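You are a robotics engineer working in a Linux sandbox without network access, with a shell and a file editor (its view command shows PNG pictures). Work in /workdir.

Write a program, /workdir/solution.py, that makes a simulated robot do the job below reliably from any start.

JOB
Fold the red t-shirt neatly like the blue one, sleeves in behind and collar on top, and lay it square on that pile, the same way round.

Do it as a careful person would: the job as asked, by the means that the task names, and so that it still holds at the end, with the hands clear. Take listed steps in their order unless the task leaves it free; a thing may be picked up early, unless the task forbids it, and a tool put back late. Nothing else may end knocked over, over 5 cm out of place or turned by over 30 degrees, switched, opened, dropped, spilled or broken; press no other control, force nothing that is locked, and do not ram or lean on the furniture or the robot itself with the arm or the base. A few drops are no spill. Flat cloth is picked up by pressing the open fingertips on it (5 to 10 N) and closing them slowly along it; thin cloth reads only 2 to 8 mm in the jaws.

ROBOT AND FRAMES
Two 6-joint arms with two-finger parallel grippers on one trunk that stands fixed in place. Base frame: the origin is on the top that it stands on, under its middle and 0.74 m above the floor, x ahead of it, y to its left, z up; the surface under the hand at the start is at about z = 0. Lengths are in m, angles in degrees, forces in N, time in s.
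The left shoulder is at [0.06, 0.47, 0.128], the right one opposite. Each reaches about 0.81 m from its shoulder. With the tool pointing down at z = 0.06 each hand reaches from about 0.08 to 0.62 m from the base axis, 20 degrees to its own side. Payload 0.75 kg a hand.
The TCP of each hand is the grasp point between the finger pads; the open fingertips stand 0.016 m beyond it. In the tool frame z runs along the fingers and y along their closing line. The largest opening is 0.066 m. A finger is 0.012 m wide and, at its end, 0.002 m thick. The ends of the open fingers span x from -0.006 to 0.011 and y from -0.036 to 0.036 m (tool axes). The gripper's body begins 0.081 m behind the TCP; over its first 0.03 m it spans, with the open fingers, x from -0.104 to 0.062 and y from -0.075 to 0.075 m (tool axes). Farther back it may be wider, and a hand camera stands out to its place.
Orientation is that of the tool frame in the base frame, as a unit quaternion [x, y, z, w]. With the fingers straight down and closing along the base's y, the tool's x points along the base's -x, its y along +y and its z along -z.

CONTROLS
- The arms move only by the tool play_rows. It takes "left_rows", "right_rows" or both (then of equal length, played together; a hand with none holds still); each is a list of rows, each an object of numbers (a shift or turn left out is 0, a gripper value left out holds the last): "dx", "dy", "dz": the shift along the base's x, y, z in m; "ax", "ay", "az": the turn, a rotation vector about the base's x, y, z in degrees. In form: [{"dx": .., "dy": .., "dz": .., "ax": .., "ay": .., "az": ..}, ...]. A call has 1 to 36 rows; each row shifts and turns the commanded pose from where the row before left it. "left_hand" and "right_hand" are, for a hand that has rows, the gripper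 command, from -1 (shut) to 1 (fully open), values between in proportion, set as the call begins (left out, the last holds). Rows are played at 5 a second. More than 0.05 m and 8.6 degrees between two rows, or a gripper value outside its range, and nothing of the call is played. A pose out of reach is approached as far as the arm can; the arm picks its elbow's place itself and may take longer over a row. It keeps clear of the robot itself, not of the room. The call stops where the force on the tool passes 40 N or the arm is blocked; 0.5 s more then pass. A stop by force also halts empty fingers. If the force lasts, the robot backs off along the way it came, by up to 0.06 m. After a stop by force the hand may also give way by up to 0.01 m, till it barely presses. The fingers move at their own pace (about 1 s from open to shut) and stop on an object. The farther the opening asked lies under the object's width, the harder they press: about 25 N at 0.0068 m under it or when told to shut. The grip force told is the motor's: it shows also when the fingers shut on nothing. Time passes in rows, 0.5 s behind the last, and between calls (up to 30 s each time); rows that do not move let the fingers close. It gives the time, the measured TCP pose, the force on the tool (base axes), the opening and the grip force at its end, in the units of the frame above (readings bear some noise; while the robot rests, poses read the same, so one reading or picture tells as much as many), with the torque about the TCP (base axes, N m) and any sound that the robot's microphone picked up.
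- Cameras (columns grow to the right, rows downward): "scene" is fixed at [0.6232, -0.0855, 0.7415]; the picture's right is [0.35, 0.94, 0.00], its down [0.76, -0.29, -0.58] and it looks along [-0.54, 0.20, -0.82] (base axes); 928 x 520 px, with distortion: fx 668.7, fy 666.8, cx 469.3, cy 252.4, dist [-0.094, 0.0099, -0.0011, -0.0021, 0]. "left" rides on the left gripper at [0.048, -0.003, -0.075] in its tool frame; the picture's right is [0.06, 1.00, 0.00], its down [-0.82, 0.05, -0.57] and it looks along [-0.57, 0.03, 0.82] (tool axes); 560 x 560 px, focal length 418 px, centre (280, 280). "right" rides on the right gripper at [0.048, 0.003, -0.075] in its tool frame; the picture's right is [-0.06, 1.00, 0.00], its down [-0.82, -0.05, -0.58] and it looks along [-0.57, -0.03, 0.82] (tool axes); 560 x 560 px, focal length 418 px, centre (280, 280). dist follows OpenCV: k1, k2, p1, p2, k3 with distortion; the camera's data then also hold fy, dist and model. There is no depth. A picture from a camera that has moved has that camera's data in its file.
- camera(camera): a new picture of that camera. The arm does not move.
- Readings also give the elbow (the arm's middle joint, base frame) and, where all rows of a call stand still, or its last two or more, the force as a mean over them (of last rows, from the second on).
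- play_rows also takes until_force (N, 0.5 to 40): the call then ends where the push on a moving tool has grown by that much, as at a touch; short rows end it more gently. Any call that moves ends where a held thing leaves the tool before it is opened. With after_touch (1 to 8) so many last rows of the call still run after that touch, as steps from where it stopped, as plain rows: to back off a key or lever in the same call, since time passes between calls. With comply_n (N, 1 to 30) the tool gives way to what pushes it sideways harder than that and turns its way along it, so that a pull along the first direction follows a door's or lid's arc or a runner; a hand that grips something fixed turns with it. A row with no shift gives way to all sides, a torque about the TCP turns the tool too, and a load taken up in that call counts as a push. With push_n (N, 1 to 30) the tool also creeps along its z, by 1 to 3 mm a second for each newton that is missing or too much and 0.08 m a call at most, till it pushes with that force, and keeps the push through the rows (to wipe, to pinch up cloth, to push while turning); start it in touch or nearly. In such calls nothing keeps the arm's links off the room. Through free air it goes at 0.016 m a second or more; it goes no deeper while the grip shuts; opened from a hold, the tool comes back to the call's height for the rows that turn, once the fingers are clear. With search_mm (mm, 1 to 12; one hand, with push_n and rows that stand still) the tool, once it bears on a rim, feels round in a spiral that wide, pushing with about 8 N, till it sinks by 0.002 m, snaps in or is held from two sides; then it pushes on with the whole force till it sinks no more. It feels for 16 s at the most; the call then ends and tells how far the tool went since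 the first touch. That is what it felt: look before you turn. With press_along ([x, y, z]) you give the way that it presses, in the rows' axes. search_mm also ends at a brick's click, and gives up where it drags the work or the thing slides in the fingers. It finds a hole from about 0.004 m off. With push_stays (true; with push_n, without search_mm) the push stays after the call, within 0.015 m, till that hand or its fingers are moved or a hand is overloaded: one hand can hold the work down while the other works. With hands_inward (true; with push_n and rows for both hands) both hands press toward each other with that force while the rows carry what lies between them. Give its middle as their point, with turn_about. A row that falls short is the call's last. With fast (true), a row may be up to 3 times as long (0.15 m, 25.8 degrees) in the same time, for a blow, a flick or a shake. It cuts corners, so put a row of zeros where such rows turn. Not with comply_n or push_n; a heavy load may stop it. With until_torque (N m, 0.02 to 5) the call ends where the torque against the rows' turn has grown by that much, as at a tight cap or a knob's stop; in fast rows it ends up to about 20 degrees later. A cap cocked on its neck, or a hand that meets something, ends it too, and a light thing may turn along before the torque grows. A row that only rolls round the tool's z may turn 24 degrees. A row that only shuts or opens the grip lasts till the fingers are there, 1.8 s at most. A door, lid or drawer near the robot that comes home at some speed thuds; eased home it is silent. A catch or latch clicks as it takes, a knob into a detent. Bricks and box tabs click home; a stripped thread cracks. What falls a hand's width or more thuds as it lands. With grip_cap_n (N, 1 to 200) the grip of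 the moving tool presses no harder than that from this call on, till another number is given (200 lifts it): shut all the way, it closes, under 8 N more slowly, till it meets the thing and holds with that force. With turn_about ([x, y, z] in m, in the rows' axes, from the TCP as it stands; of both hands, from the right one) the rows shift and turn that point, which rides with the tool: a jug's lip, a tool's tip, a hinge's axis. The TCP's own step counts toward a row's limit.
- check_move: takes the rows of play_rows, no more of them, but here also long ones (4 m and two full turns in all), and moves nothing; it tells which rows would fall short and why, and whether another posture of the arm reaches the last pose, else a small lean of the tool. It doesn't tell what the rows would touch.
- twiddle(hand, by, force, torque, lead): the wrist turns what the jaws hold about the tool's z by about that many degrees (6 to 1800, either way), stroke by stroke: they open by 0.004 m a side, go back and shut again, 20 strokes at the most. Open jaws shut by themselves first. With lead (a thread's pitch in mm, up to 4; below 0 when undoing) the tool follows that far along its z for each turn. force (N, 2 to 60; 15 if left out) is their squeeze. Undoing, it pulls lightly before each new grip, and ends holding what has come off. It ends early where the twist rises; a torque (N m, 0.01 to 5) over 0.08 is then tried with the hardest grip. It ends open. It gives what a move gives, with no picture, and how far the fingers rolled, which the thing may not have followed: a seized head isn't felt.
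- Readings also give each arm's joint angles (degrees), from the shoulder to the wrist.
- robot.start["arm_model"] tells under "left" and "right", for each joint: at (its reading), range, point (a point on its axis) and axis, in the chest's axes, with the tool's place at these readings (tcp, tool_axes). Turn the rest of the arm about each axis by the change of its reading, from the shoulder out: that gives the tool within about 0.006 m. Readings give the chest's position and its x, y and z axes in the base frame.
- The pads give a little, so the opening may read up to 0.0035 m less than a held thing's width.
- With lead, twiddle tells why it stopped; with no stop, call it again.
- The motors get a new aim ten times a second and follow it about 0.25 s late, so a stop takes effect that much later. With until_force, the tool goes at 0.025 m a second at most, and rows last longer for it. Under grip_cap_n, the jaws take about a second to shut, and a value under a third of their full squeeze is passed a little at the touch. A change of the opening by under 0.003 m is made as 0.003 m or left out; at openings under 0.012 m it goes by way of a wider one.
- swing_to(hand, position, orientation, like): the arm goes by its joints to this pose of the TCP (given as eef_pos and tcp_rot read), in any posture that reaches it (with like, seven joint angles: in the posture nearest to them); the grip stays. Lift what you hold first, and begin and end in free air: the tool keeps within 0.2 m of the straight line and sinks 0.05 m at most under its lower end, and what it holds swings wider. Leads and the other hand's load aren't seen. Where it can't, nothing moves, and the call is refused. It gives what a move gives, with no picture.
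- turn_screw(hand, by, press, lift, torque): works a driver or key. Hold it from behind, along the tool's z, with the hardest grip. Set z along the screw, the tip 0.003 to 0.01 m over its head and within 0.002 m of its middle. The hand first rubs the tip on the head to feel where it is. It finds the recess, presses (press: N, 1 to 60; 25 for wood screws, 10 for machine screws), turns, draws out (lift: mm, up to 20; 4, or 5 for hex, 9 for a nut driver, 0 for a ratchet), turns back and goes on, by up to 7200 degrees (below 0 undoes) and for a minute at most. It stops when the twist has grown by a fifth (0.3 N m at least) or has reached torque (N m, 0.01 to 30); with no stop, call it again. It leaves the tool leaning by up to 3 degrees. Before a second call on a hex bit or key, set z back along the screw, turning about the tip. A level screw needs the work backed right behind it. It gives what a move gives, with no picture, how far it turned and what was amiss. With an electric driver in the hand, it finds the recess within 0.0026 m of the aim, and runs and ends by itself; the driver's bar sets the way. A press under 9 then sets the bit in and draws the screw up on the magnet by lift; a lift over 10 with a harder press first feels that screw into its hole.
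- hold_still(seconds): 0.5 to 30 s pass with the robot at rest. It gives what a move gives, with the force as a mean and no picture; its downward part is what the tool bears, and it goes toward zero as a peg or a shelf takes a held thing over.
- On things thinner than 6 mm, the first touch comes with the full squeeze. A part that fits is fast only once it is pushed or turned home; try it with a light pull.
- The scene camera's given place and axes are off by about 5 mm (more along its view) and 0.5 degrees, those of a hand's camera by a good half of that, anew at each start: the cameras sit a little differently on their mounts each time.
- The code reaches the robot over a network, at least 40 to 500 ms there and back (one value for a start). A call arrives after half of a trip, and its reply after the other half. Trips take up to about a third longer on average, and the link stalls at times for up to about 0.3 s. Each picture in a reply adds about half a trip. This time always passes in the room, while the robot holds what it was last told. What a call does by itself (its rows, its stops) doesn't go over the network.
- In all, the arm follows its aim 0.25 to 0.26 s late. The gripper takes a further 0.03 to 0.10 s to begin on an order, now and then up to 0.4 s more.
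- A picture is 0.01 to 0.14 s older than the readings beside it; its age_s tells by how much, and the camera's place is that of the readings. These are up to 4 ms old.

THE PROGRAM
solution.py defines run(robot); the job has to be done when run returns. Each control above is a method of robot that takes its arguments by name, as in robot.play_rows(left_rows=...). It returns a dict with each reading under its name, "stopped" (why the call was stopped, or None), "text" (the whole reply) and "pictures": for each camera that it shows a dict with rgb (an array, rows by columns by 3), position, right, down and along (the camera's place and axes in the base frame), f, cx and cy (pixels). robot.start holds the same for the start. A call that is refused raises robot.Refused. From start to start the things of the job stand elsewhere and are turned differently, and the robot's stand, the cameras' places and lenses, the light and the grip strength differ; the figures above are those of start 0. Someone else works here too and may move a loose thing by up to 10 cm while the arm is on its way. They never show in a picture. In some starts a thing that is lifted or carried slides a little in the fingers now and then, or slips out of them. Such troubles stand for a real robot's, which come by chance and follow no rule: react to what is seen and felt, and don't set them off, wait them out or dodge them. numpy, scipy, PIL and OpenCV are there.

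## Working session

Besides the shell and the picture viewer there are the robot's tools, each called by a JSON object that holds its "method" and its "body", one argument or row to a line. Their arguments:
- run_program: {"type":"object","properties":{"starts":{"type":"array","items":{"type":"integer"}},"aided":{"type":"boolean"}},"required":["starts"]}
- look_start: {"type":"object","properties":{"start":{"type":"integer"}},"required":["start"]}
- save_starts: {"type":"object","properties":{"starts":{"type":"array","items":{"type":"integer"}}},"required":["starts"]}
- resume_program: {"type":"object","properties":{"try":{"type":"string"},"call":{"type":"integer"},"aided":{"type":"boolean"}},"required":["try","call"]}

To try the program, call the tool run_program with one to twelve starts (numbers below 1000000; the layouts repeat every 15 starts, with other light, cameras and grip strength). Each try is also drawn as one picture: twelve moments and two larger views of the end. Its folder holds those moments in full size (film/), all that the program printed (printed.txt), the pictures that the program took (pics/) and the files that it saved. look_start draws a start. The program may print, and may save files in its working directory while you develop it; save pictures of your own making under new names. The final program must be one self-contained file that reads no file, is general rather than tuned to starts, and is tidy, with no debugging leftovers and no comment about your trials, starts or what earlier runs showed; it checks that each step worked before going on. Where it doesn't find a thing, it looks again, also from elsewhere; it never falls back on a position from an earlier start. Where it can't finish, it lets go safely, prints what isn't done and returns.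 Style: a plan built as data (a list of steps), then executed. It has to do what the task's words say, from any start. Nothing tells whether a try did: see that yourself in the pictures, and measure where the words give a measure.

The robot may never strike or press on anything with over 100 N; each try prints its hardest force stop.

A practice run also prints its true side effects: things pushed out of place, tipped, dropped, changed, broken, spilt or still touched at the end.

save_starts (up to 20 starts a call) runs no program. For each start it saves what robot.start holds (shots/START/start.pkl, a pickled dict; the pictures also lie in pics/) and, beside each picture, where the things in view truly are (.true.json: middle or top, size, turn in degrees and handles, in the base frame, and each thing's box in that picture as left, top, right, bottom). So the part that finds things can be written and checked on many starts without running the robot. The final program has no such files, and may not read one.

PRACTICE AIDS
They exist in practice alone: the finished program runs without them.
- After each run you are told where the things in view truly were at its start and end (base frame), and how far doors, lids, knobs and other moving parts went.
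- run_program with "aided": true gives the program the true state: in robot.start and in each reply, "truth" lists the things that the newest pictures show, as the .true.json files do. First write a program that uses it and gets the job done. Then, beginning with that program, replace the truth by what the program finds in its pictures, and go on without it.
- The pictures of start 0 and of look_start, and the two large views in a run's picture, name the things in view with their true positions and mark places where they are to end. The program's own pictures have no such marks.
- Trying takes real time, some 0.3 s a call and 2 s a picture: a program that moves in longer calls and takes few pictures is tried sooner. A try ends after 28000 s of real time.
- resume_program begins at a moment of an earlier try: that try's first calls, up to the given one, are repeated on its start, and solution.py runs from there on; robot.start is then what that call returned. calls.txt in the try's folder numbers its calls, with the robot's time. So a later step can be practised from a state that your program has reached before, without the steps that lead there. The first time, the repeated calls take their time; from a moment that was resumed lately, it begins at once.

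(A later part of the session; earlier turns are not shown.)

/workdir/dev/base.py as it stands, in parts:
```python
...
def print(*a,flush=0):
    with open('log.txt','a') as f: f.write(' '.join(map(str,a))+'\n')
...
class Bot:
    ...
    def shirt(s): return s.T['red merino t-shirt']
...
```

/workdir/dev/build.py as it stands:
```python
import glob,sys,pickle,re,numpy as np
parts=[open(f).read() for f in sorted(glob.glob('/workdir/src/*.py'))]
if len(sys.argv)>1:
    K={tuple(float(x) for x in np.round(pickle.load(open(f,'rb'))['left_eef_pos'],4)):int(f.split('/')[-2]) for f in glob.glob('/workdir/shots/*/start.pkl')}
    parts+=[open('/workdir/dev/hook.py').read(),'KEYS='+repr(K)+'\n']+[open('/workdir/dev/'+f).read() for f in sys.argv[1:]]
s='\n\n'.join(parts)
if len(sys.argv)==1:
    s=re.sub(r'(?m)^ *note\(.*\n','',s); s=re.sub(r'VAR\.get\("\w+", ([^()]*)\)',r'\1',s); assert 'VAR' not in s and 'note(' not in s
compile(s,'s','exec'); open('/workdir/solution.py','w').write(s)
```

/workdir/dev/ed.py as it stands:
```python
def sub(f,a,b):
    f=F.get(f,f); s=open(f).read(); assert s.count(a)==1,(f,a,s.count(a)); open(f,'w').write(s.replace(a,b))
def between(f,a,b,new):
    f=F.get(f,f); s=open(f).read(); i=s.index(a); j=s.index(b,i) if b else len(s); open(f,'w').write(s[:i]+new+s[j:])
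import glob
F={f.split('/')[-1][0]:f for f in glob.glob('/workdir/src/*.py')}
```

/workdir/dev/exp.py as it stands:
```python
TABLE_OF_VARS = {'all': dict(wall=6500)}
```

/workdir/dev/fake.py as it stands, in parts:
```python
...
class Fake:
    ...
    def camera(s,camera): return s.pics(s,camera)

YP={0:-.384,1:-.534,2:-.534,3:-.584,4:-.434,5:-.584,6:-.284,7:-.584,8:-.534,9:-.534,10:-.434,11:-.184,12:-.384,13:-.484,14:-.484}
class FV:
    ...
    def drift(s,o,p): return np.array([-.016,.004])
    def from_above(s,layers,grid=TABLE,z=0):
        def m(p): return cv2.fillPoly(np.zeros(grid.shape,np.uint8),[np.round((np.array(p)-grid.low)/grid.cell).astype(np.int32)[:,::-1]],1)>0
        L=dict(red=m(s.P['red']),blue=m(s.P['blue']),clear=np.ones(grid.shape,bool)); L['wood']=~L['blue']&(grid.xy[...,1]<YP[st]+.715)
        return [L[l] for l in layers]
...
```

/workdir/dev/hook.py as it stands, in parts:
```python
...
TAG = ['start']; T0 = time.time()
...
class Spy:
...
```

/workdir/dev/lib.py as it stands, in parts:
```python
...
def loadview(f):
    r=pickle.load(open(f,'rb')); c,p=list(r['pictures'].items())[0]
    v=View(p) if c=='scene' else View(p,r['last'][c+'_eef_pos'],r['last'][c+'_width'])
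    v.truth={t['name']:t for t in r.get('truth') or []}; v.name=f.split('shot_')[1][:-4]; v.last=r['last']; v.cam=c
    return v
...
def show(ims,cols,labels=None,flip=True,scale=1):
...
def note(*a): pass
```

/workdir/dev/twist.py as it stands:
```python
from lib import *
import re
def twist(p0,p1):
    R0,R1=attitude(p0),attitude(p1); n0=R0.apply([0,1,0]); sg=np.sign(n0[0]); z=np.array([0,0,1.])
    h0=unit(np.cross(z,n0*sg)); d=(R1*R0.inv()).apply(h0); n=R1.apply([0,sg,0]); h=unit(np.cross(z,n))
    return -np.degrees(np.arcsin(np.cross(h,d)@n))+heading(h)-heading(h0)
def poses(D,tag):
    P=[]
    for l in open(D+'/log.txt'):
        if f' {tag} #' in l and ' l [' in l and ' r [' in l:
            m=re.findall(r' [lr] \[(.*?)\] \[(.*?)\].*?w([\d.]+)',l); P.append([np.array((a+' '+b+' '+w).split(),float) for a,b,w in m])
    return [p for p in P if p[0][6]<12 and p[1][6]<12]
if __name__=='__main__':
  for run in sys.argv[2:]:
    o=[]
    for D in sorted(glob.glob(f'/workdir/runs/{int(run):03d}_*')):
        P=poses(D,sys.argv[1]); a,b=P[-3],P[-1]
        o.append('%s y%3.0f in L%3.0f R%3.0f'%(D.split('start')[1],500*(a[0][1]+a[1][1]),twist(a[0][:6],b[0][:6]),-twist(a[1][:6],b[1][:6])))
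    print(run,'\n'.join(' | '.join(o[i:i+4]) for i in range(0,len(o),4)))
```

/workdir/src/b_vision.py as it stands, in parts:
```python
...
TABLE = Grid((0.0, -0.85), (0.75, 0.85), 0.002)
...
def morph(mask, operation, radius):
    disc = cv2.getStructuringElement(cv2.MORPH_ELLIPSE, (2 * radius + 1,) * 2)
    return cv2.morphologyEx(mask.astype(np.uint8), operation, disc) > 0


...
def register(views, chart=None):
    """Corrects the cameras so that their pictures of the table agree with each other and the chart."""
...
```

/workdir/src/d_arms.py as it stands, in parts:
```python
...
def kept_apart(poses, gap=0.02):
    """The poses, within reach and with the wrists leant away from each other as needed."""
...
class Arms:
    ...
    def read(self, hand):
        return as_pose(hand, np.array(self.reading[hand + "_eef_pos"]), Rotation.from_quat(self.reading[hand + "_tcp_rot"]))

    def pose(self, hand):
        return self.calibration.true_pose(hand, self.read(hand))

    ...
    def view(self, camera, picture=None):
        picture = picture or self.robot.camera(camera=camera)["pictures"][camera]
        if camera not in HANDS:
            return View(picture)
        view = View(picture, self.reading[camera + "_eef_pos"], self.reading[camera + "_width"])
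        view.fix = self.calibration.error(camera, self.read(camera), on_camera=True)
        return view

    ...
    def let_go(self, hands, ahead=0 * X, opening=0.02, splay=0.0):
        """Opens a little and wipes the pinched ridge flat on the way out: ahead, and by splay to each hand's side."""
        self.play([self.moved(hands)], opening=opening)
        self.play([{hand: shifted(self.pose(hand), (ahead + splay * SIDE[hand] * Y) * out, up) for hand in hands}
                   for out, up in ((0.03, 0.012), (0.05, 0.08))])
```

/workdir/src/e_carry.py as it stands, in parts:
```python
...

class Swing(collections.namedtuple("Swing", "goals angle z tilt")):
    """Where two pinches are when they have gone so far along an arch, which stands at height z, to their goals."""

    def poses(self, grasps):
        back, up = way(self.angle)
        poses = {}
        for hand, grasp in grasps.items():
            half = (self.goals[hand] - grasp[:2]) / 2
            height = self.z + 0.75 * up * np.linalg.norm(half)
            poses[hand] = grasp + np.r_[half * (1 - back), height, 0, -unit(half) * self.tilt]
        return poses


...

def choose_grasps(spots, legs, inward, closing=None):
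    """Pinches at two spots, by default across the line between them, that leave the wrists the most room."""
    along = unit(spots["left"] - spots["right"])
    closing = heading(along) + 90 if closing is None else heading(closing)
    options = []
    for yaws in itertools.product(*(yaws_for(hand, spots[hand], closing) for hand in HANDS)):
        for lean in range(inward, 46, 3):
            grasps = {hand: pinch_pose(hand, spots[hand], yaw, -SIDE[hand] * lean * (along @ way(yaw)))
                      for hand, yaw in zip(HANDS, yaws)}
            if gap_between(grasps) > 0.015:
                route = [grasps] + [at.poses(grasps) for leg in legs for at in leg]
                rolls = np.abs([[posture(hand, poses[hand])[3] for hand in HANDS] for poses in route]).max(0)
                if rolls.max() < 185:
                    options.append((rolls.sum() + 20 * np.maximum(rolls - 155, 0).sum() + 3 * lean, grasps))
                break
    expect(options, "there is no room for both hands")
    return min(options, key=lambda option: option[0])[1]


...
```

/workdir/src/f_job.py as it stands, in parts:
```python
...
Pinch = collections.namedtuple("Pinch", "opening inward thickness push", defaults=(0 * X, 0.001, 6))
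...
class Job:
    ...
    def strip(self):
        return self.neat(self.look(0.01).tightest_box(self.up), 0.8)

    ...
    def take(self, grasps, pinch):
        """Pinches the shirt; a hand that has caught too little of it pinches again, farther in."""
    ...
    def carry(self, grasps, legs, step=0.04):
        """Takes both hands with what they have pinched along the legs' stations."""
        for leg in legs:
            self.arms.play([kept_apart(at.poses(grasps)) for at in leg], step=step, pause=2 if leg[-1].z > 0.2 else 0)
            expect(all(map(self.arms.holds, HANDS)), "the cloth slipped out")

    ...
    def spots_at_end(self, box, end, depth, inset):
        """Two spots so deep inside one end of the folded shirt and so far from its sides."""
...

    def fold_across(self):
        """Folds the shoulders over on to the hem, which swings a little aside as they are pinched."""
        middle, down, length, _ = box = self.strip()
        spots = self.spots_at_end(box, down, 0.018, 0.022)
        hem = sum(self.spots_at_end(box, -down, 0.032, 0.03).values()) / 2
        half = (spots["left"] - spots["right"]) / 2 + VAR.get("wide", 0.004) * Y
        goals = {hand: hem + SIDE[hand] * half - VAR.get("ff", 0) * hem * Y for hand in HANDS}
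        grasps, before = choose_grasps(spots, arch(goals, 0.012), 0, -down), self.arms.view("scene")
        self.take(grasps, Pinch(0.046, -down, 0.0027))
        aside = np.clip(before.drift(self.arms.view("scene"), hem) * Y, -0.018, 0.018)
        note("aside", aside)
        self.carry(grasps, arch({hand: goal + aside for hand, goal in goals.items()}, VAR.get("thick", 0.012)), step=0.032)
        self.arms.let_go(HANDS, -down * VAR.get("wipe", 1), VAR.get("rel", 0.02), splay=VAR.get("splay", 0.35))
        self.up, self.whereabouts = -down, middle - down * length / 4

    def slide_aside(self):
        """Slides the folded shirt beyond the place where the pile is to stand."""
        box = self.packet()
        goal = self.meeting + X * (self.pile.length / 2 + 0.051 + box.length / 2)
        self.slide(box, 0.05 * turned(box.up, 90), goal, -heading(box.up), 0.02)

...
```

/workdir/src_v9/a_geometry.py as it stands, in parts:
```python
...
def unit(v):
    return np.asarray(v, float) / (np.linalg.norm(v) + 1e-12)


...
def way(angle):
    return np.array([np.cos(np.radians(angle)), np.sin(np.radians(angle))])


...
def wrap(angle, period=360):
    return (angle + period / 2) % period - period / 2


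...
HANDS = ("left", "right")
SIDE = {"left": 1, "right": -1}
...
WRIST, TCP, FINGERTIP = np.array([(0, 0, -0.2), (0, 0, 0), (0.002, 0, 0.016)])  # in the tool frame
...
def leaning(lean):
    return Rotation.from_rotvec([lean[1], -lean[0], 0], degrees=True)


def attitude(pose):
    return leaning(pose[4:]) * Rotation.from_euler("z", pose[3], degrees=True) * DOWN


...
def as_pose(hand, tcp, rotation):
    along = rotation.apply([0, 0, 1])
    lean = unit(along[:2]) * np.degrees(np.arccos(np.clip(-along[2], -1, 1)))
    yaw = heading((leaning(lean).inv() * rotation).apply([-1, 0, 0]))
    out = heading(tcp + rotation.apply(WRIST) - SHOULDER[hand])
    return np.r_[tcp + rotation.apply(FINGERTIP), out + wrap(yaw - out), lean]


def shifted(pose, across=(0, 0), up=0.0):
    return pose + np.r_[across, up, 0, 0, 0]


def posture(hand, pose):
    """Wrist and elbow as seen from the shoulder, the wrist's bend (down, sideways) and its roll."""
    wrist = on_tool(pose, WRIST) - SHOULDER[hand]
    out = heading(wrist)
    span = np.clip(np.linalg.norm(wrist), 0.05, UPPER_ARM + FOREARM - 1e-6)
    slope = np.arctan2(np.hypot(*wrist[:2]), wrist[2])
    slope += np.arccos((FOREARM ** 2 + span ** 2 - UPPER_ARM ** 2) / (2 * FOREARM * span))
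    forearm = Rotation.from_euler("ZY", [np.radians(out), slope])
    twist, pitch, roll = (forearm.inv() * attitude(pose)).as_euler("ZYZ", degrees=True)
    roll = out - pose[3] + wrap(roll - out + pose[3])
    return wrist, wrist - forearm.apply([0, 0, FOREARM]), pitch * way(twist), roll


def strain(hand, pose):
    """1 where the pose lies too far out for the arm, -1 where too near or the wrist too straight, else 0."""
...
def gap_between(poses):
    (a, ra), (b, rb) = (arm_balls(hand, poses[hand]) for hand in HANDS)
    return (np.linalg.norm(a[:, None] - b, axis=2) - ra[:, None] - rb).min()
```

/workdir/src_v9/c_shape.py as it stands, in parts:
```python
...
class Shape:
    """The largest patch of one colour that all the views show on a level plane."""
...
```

```bash
cd /workdir; cat > /tmp/e.py <<'E'
exec(open('dev/ed.py').read())
sub('a','''def posture(hand, pose):''','''def swivelled(hand, pose, lean, twist):
    """The pose, leant about a level line through the fingertips and then turned about the upright."""
    rotation = Rotation.from_euler("z", twist, degrees=True) * leaning(lean) * attitude(pose)
    new = as_pose(hand, pose[:3] - rotation.apply(FINGERTIP), rotation)
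    return np.r_[new[:3], pose[3] + wrap(new[3] - pose[3]), new[4:]]


def posture(hand, pose):''')
between('e','class Swing(','def choose_grasps(','''class Swing(collections.namedtuple("Swing", "goals angle z tilt twist")):
    """Where two pinches are when they have gone so far along an arch, which stands at height z, to their goals.

    The fingers tilt back as far as the reach allows; the twist spreads the cloth that trails behind them.
    """

    def poses(self, grasps):
        back, up = way(self.angle)
        poses = {}
        for hand, grasp in grasps.items():
            half = (self.goals[hand] - grasp[:2]) / 2
            upright = shifted(grasp, half * (1 - back), self.z + 0.75 * up * np.linalg.norm(half))
            for tilt in range(self.tilt, -15, -1):
                poses[hand] = swivelled(hand, upright, -unit(half) * tilt, -SIDE[hand] * unit(half)[0] * self.twist)
                if strain(hand, poses[hand]) < 1:
                    break
        return poses


def arch(goals, thickness, twist=0):
    """The legs that take two pinches up and over to their goals, on top of cloth so thick."""
    return [[Swing(goals, angle, 0.004 + thickness * angle / 180, tilt, twist * tilt / 25) for angle, tilt in leg]
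            for leg in (((25, 0), (50, 0), (80, 0)), ((110, 10), (135, 20), (160, 25), (180, 25)))]


''')
between('f','    def fold_across(self)','    def slide_aside(self)','''    def fold_across(self):
        """Folds the shoulders over on to the hem, which swings a little aside as they are pinched."""
        middle, down, length, _ = box = self.strip()
        spots = self.spots_at_end(box, down, 0.018, 0.022)
        hem = sum(self.spots_at_end(box, -down, 0.032, 0.03).values()) / 2
        goals = {hand: hem + SIDE[hand] * (spots["left"] - spots["right"]) / 2 for hand in HANDS}
        grasps, before = choose_grasps(spots, arch(goals, 0.012), 0, -down), self.arms.view("scene")
        grasps = {hand: swivelled(hand, pose, VAR.get("asym", 0) * hem * Y, 0) for hand, pose in grasps.items()}
        self.take(grasps, Pinch(0.046, -down, 0.0027))
        aside = np.clip(before.drift(self.arms.view("scene"), hem) * Y, -0.018, 0.018)
        note("aside", aside[1])
        self.carry(grasps, arch({hand: goal + aside for hand, goal in goals.items()}, 0.012, twist=VAR.get("toe", 7)), step=0.032)
        self.arms.let_go(HANDS, -down, splay=VAR.get("splay", 0.2))
        self.up, self.whereabouts = -down, middle - down * length / 4

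''')
E
python3 /tmp/e.py; cd dev; python3 - <<'E'
from lib import *
from twist import twist
for y in (-.085,0,.07):
  for asym in (0,100):
    for toe in (7,14):
        spots={h:np.array([.152,y+SIDE[h]*.058]) for h in HANDS}; goals={h:s+(.327,0) for h,s in spots.items()}
        g=choose_grasps(spots,arch(goals,.012),0,X); g={h:swivelled(h,p,asym*y*Y,0) for h,p in g.items()}
        R=[at.poses(g) for leg in arch(goals,.012,toe) for at in leg]; e=kept_apart(R[-1]); g2=kept_apart(g,.01)
        print(y,asym,toe,[g2[h][3:].round() for h in HANDS],[e[h][3:].round() for h in HANDS],np.round([1000*gap_between(r) for r in [g]+R]),'%.0f %.0f'%(twist(g2['left'],e['left']),-twist(g2['right'],e['right'])))
E
```

```text
-0.085 0 7 [array([-90.,   0., -30.]), array([90.,  0., 27.])] [array([-97.,  -3., -30.]), array([ 91., -26.,  25.])] [18. 18. 18. 18. 16. 18. 33. 33.] -7 -7
-0.085 0 14 [array([-90.,   0., -30.]), array([90.,  0., 27.])] [array([-105.,   -3.,  -30.]), array([ 98., -29.,  21.])] [18. 18. 18. 18. 14. 18. 34. 34.] -14 -14
-0.085 100 7 [array([-90.,  -1., -35.]), array([90.,  0., 20.])] [array([-95., -10., -40.]), array([ 93., -26.,  18.])] [19. 19. 19. 19. 16. 10. 20. 20.] -1 -7
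-0.085 100 14 [array([-90.,  -1., -35.]), array([90.,  0., 20.])] [array([-104.,   -9.,  -39.]), array([101., -24.,  15.])] [19. 19. 19. 19. 14.  6. 16. 17.] -8 -14
0 0 7 [array([-95.,  -3., -30.]), array([95., -3., 30.])] [array([-98., -20., -30.]), array([ 98., -20.,  30.])] [26. 26. 26. 26. 23. 16. 16. 17.] -4 -4
0 0 14 [array([-95.,  -3., -30.]), array([95., -3., 30.])] [array([-106.,  -19.,  -28.]), array([106., -19.,  28.])] [26. 26. 26. 26. 21.  8. 15. 15.] -11 -11
0 100 7 [array([-95.,  -3., -30.]), array([95., -3., 30.])] [array([-98., -20., -30.]), array([ 98., -20.,  30.])] [26. 26. 26. 26. 23. 16. 16. 17.] -4 -4
0 100 14 [array([-95.,  -3., -30.]), array([95., -3., 30.])] [array([-106.,  -19.,  -28.]), array([106., -19.,  28.])] [26. 26. 26. 26. 21.  8. 15. 15.] -11 -11
0.07 0 7 [array([-90.,   0., -27.]), array([90.,  0., 30.])] [array([-91., -26., -25.]), array([96., -5., 30.])] [18. 18. 18. 18. 16. 14. 26. 28.] -7 -7
0.07 0 14 [array([-90.,   0., -27.]), array([90.,  0., 30.])] [array([-98., -27., -22.]), array([105.,  -5.,  30.])] [18. 18. 18. 18. 14. 12. 25. 26.] -14 -14
0.07 100 7 [array([-90.,   0., -22.]), array([90., -1., 33.])] [array([-93., -24., -20.]), array([ 94., -11.,  38.])] [19. 19. 19. 19. 16. 10. 15. 16.] -7 -1
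0.07 100 14 [array([-90.,   0., -22.]), array([90., -1., 33.])] [array([-101.,  -23.,  -17.]), array([103., -11.,  37.])] [19. 19. 19. 19. 14.  5. 12. 13.] -14 -8
```

{"method": "save_starts", "body": {
  "starts": [108,110,112,116,123,125,127,131]
}}

```text
shots/108: start.pkl, pics/000_scene.true.json, pics/000_right.true.json, pics/000_left.true.json
shots/110: start.pkl, pics/000_scene.true.json, pics/000_right.true.json, pics/000_left.true.json
shots/112: start.pkl, pics/000_scene.true.json, pics/000_right.true.json, pics/000_left.true.json
shots/116: start.pkl, pics/000_scene.true.json, pics/000_right.true.json, pics/000_left.true.json
shots/123: start.pkl, pics/000_scene.true.json, pics/000_right.true.json, pics/000_left.true.json
shots/125: start.pkl, pics/000_scene.true.json, pics/000_right.true.json, pics/000_left.true.json
shots/127: start.pkl, pics/000_scene.true.json, pics/000_right.true.json, pics/000_left.true.json
shots/131: start.pkl, pics/000_scene.true.json, pics/000_right.true.json, pics/000_left.true.json
```

```bash
cd /workdir; cat > dev/exp3.py <<'E'
B=dict(toe=14); C=dict(toe=12,asym=70)
TABLE_OF_VARS = {'all': dict(wall=3300), 108:B,110:B,112:B,116:B,123:C,125:C,127:C,131:C}
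_pr = Spy.play_rows
def _play(s, **k):
    r = _pr(s, **k)
    if TAG[0] in ('foldacross',) and max(r['left_eef_pos'][2], r['right_eef_pos'][2]) < .2: s.camera('scene')
    return r
Spy.play_rows = _play
E
python3 dev/build.py exp.py; python3 dev/fake.py 15 18 26 2>&1 | tail -5;  python3 dev/build.py exp3.py; grep -c "131" solution.py; grep -B3 -A3 "SETBACK" runs/027_start74/log.txt | cut -c1-200; grep " room " runs/027_start74/log.txt
```

```text
start 15
start 18
start 26
2
[19] survey cal [ 0.5 -0.  -0.   0.4  0.3 -0.2] [-1.9 -0.3 -0.2  6.1 -1.7 -4. ] res [-1.1  0.3  0.4  0.2 -0.5  1. ]
[19] survey pile ([ 0.385 -0.476] [1. 0.] 0.196 0.178)
[19] survey room (-0.292 0.026) [ 0.34  -0.229]
[19] survey SETBACK there is no room to spread the shirt 
[21] survey #8 t12 l [0.322 0.303 0.338] [ 0  9 -1] e [0 0 0] F [ 0 -1  2] w66.0 r [ 0.473 -0.464  0.426] [-162   37   -4] e [0 0 0] F [4 0 5] w66.0 
[22] survey #9 t13 l [0.322 0.303 0.338] [ 0  9 -1] e [0 0 0] F [ 1 -1  2] w66.0 r [ 0.473 -0.464  0.426] [-162   37   -4] e [0 0 0] F [5 1 5] w66.0 
[22] survey begin
[19] survey room (-0.292 0.026) [ 0.34  -0.229]
[19] survey SETBACK there is no room to spread the shirt 
[66] survey room (-0.396 0.176) [ 0.34  -0.079]
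```

```bash
cd /workdir/dev; cat > room2.py <<'E'
from lib import *
D='/workdir/runs/027_start74'
V=[loadview(f) for f in sorted(glob.glob(D+'/shot_*_survey.pkl')) if 'scene' not in f]; print([v.name for v in V])
ims=[]
for v in V[:5]: ims.append(v.rgb)
for v in V[:5]: ims.append(np.dstack([v.red,v.wood,v.blue])*200.+~v.clear[...,None]*60)
show(ims,len(V[:5]),flip=False,scale=.6)
E
python3 room2.py
```

```text
['002_left_survey', '003_right_survey', '007_right_survey', '011_left_survey', '012_right_survey', '015_right_survey', '017_right_survey', '019_right_survey']
```

View /workdir/pics/m.png

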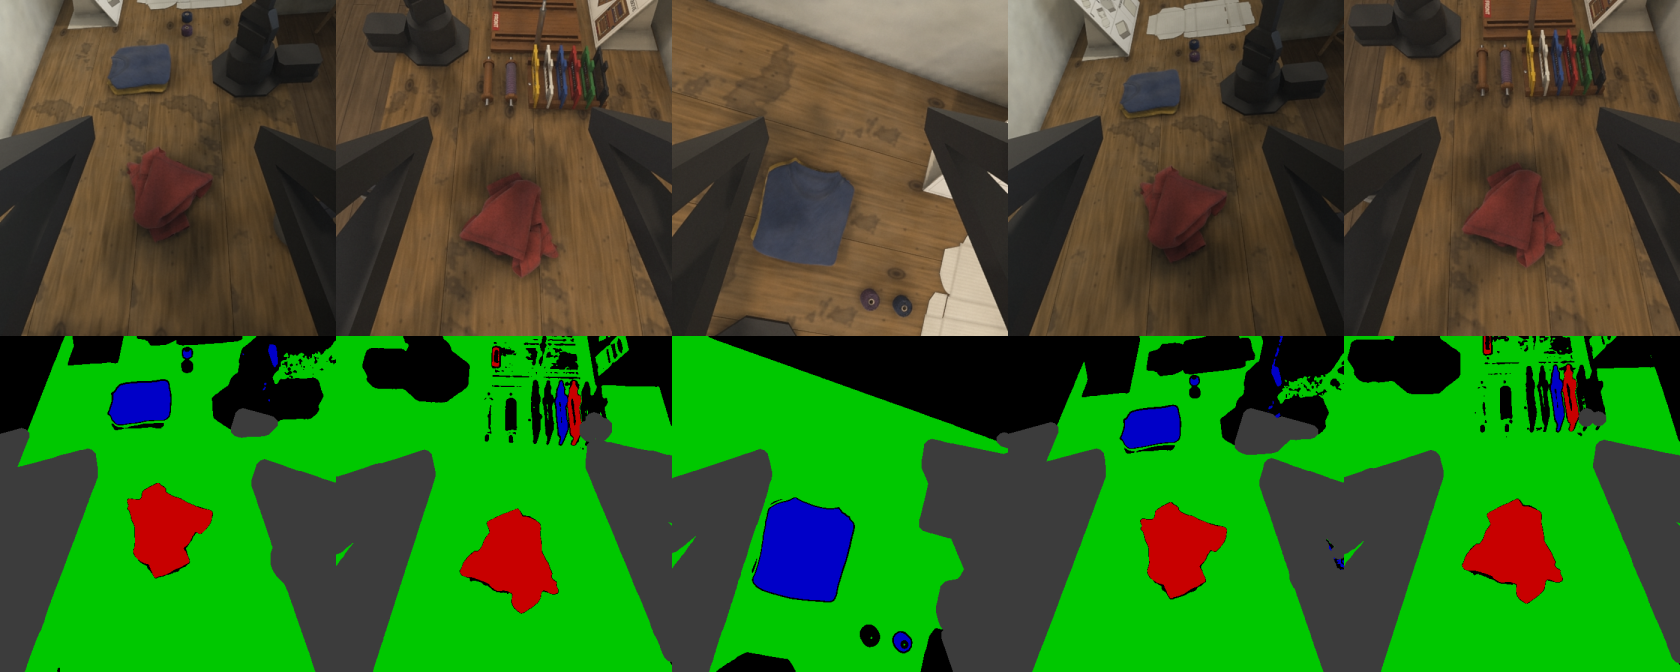

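```bash
cd /workdir/dev; grep -n "^YP" fake.py; cat > room3.py <<'E'
from lib import *
from multiprocessing import Pool
exec([l for l in open('fake.py') if l.startswith('YP')][0])
def one(D):
    s=int(D.split('start')[1]); fs=sorted(glob.glob(D+'/shot_*_survey.pkl')); V=[loadview(f) for f in fs]
    if s==74: V=V[:4]
    register(V); H=[v for v in V if v.cam!='scene']; y=Shape(H[:2],'red',.005).middle[1]
    wood,red,clear=np.any([v.from_above(('wood','red','clear')) for v in H],axis=0); o=[]
    for taken in (~(wood|red), clear&~(wood|red)|(clear.mean(0)<.25)):
        t=TABLE.xy[morph(taken,cv2.MORPH_OPEN,4)&(abs(TABLE.xy[...,0]-.36)<.17)][:,1]
        o.append('%4.0f %4.0f'%(1000*(t[t<y-.1].max(initial=-.6)-YP[s%15]-.095),1000*(YP[s%15]+.725-t[t>y+.1].min(initial=.6))))
    return '%d: '%s+' /'.join(o)
seen={}
for D in sorted(glob.glob('/workdir/runs/0[12]*_start*')):
    if glob.glob(D+'/shot_*_survey.pkl') and D.split('start')[1].isdigit() and int(D.split('/')[-1][:3])>=18: seen[int(D.split('start')[1])]=D
with Pool(6) as p: R=p.map(one,[seen[k] for k in sorted(seen)])
for i in range(0,len(R),4): print(' | '.join(R[i:i+4]))
E
timeout 500 python3 room3.py
```

```text
25:YP={0:-.384,1:-.534,2:-.534,3:-.584,4:-.434,5:-.584,6:-.284,7:-.584,8:-.534,9:-.534,10:-.434,11:-.184,12:-.384,13:-.484,14:-.484}
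15:  -15  -13 / -15  -13 | 16:  -13  -11 / -13  -11 | 17:  -19   -9 / -19   -9 | 18:  -17   -7 / -17   -7
19:  -13   -7 / -13   -7 | 20:  -35   -7 / -35   -7 | 21:  -13   -5 / -13   -5 | 22:  -31   -7 / -31   -7
23:  -17  -21 / -17  -21 | 24:  -35   -7 / -35   -7 | 25:  -13    5 / -13    5 | 26:  -23   -3 / -23   -3
27:  -11    7 / -11    7 | 28:  -31    1 / -31    1 | 29:   -9    1 /  -9   -5 | 30:  -13   -9 / -13   -9
31:  -13  -11 / -13  -11 | 32:  -11   -7 / -11   -7 | 33:  -21  -13 / -21  -13 | 35:  -13   -3 / -13   -3
36:  -11   -7 / -11   -7 | 37:  -13  -13 / -13  -13 | 39:  -31  -13 / -31  -13 | 40:  -13  -17 / -13  -17
41:  -19  -37 / -19  -37 | 43:  -35  -15 / -35  -15 | 56:  -25  -17 / -25  -17 | 60:  -15   -9 / -15   -9
61:  -13  -11 / -13  -11 | 62:  -33   -7 / -33   -7 | 63:  -35  -13 / -35  -13 | 64:  -11  -11 / -11  -11
65:  -17   -7 / -17   -7 | 66:  -25    5 / -25    5 | 67:  -11  -19 / -11  -19 | 68:  -31  -17 / -31  -17
69:  -37   -9 / -37   -9 | 70:  -13   -9 / -13   -9 | 71:  -23    9 / -23    9 | 74:   95  217 /  -9   -5
76:  -15   -7 / -15   -7 | 78:  -33   -7 / -33   -7 | 80:  -17   -9 / -17   -9 | 81:  -15   -9 / -15   -9
82:  -33   -7 / -33   -7 | 86:  -19  -25 / -19  -25
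```

```bash
cd /workdir; cat > /tmp/e.py <<'E'
exec(open('dev/ed.py').read())
between('f','        bare = np.any([np.any(view','        y = self.shirt.middle[1]','''        wood, cloth, seen = np.any([view.from_above(("wood", "red", "clear")) for view in views + self.pile_top.views], 0)
        taken = seen & ~(wood | cloth) | (seen.mean(0) < 0.25)
        things = TABLE.xy[morph(taken, cv2.MORPH_OPEN, 4) & (abs(TABLE.xy[..., 0] - 0.36) < 0.17)][:, 1]
''')
E
python3 /tmp/e.py; python3 dev/build.py exp.py; python3 dev/fake.py 18 2>&1 | tail -5;  python3 dev/build.py exp3.py
```

```text
start 18
```

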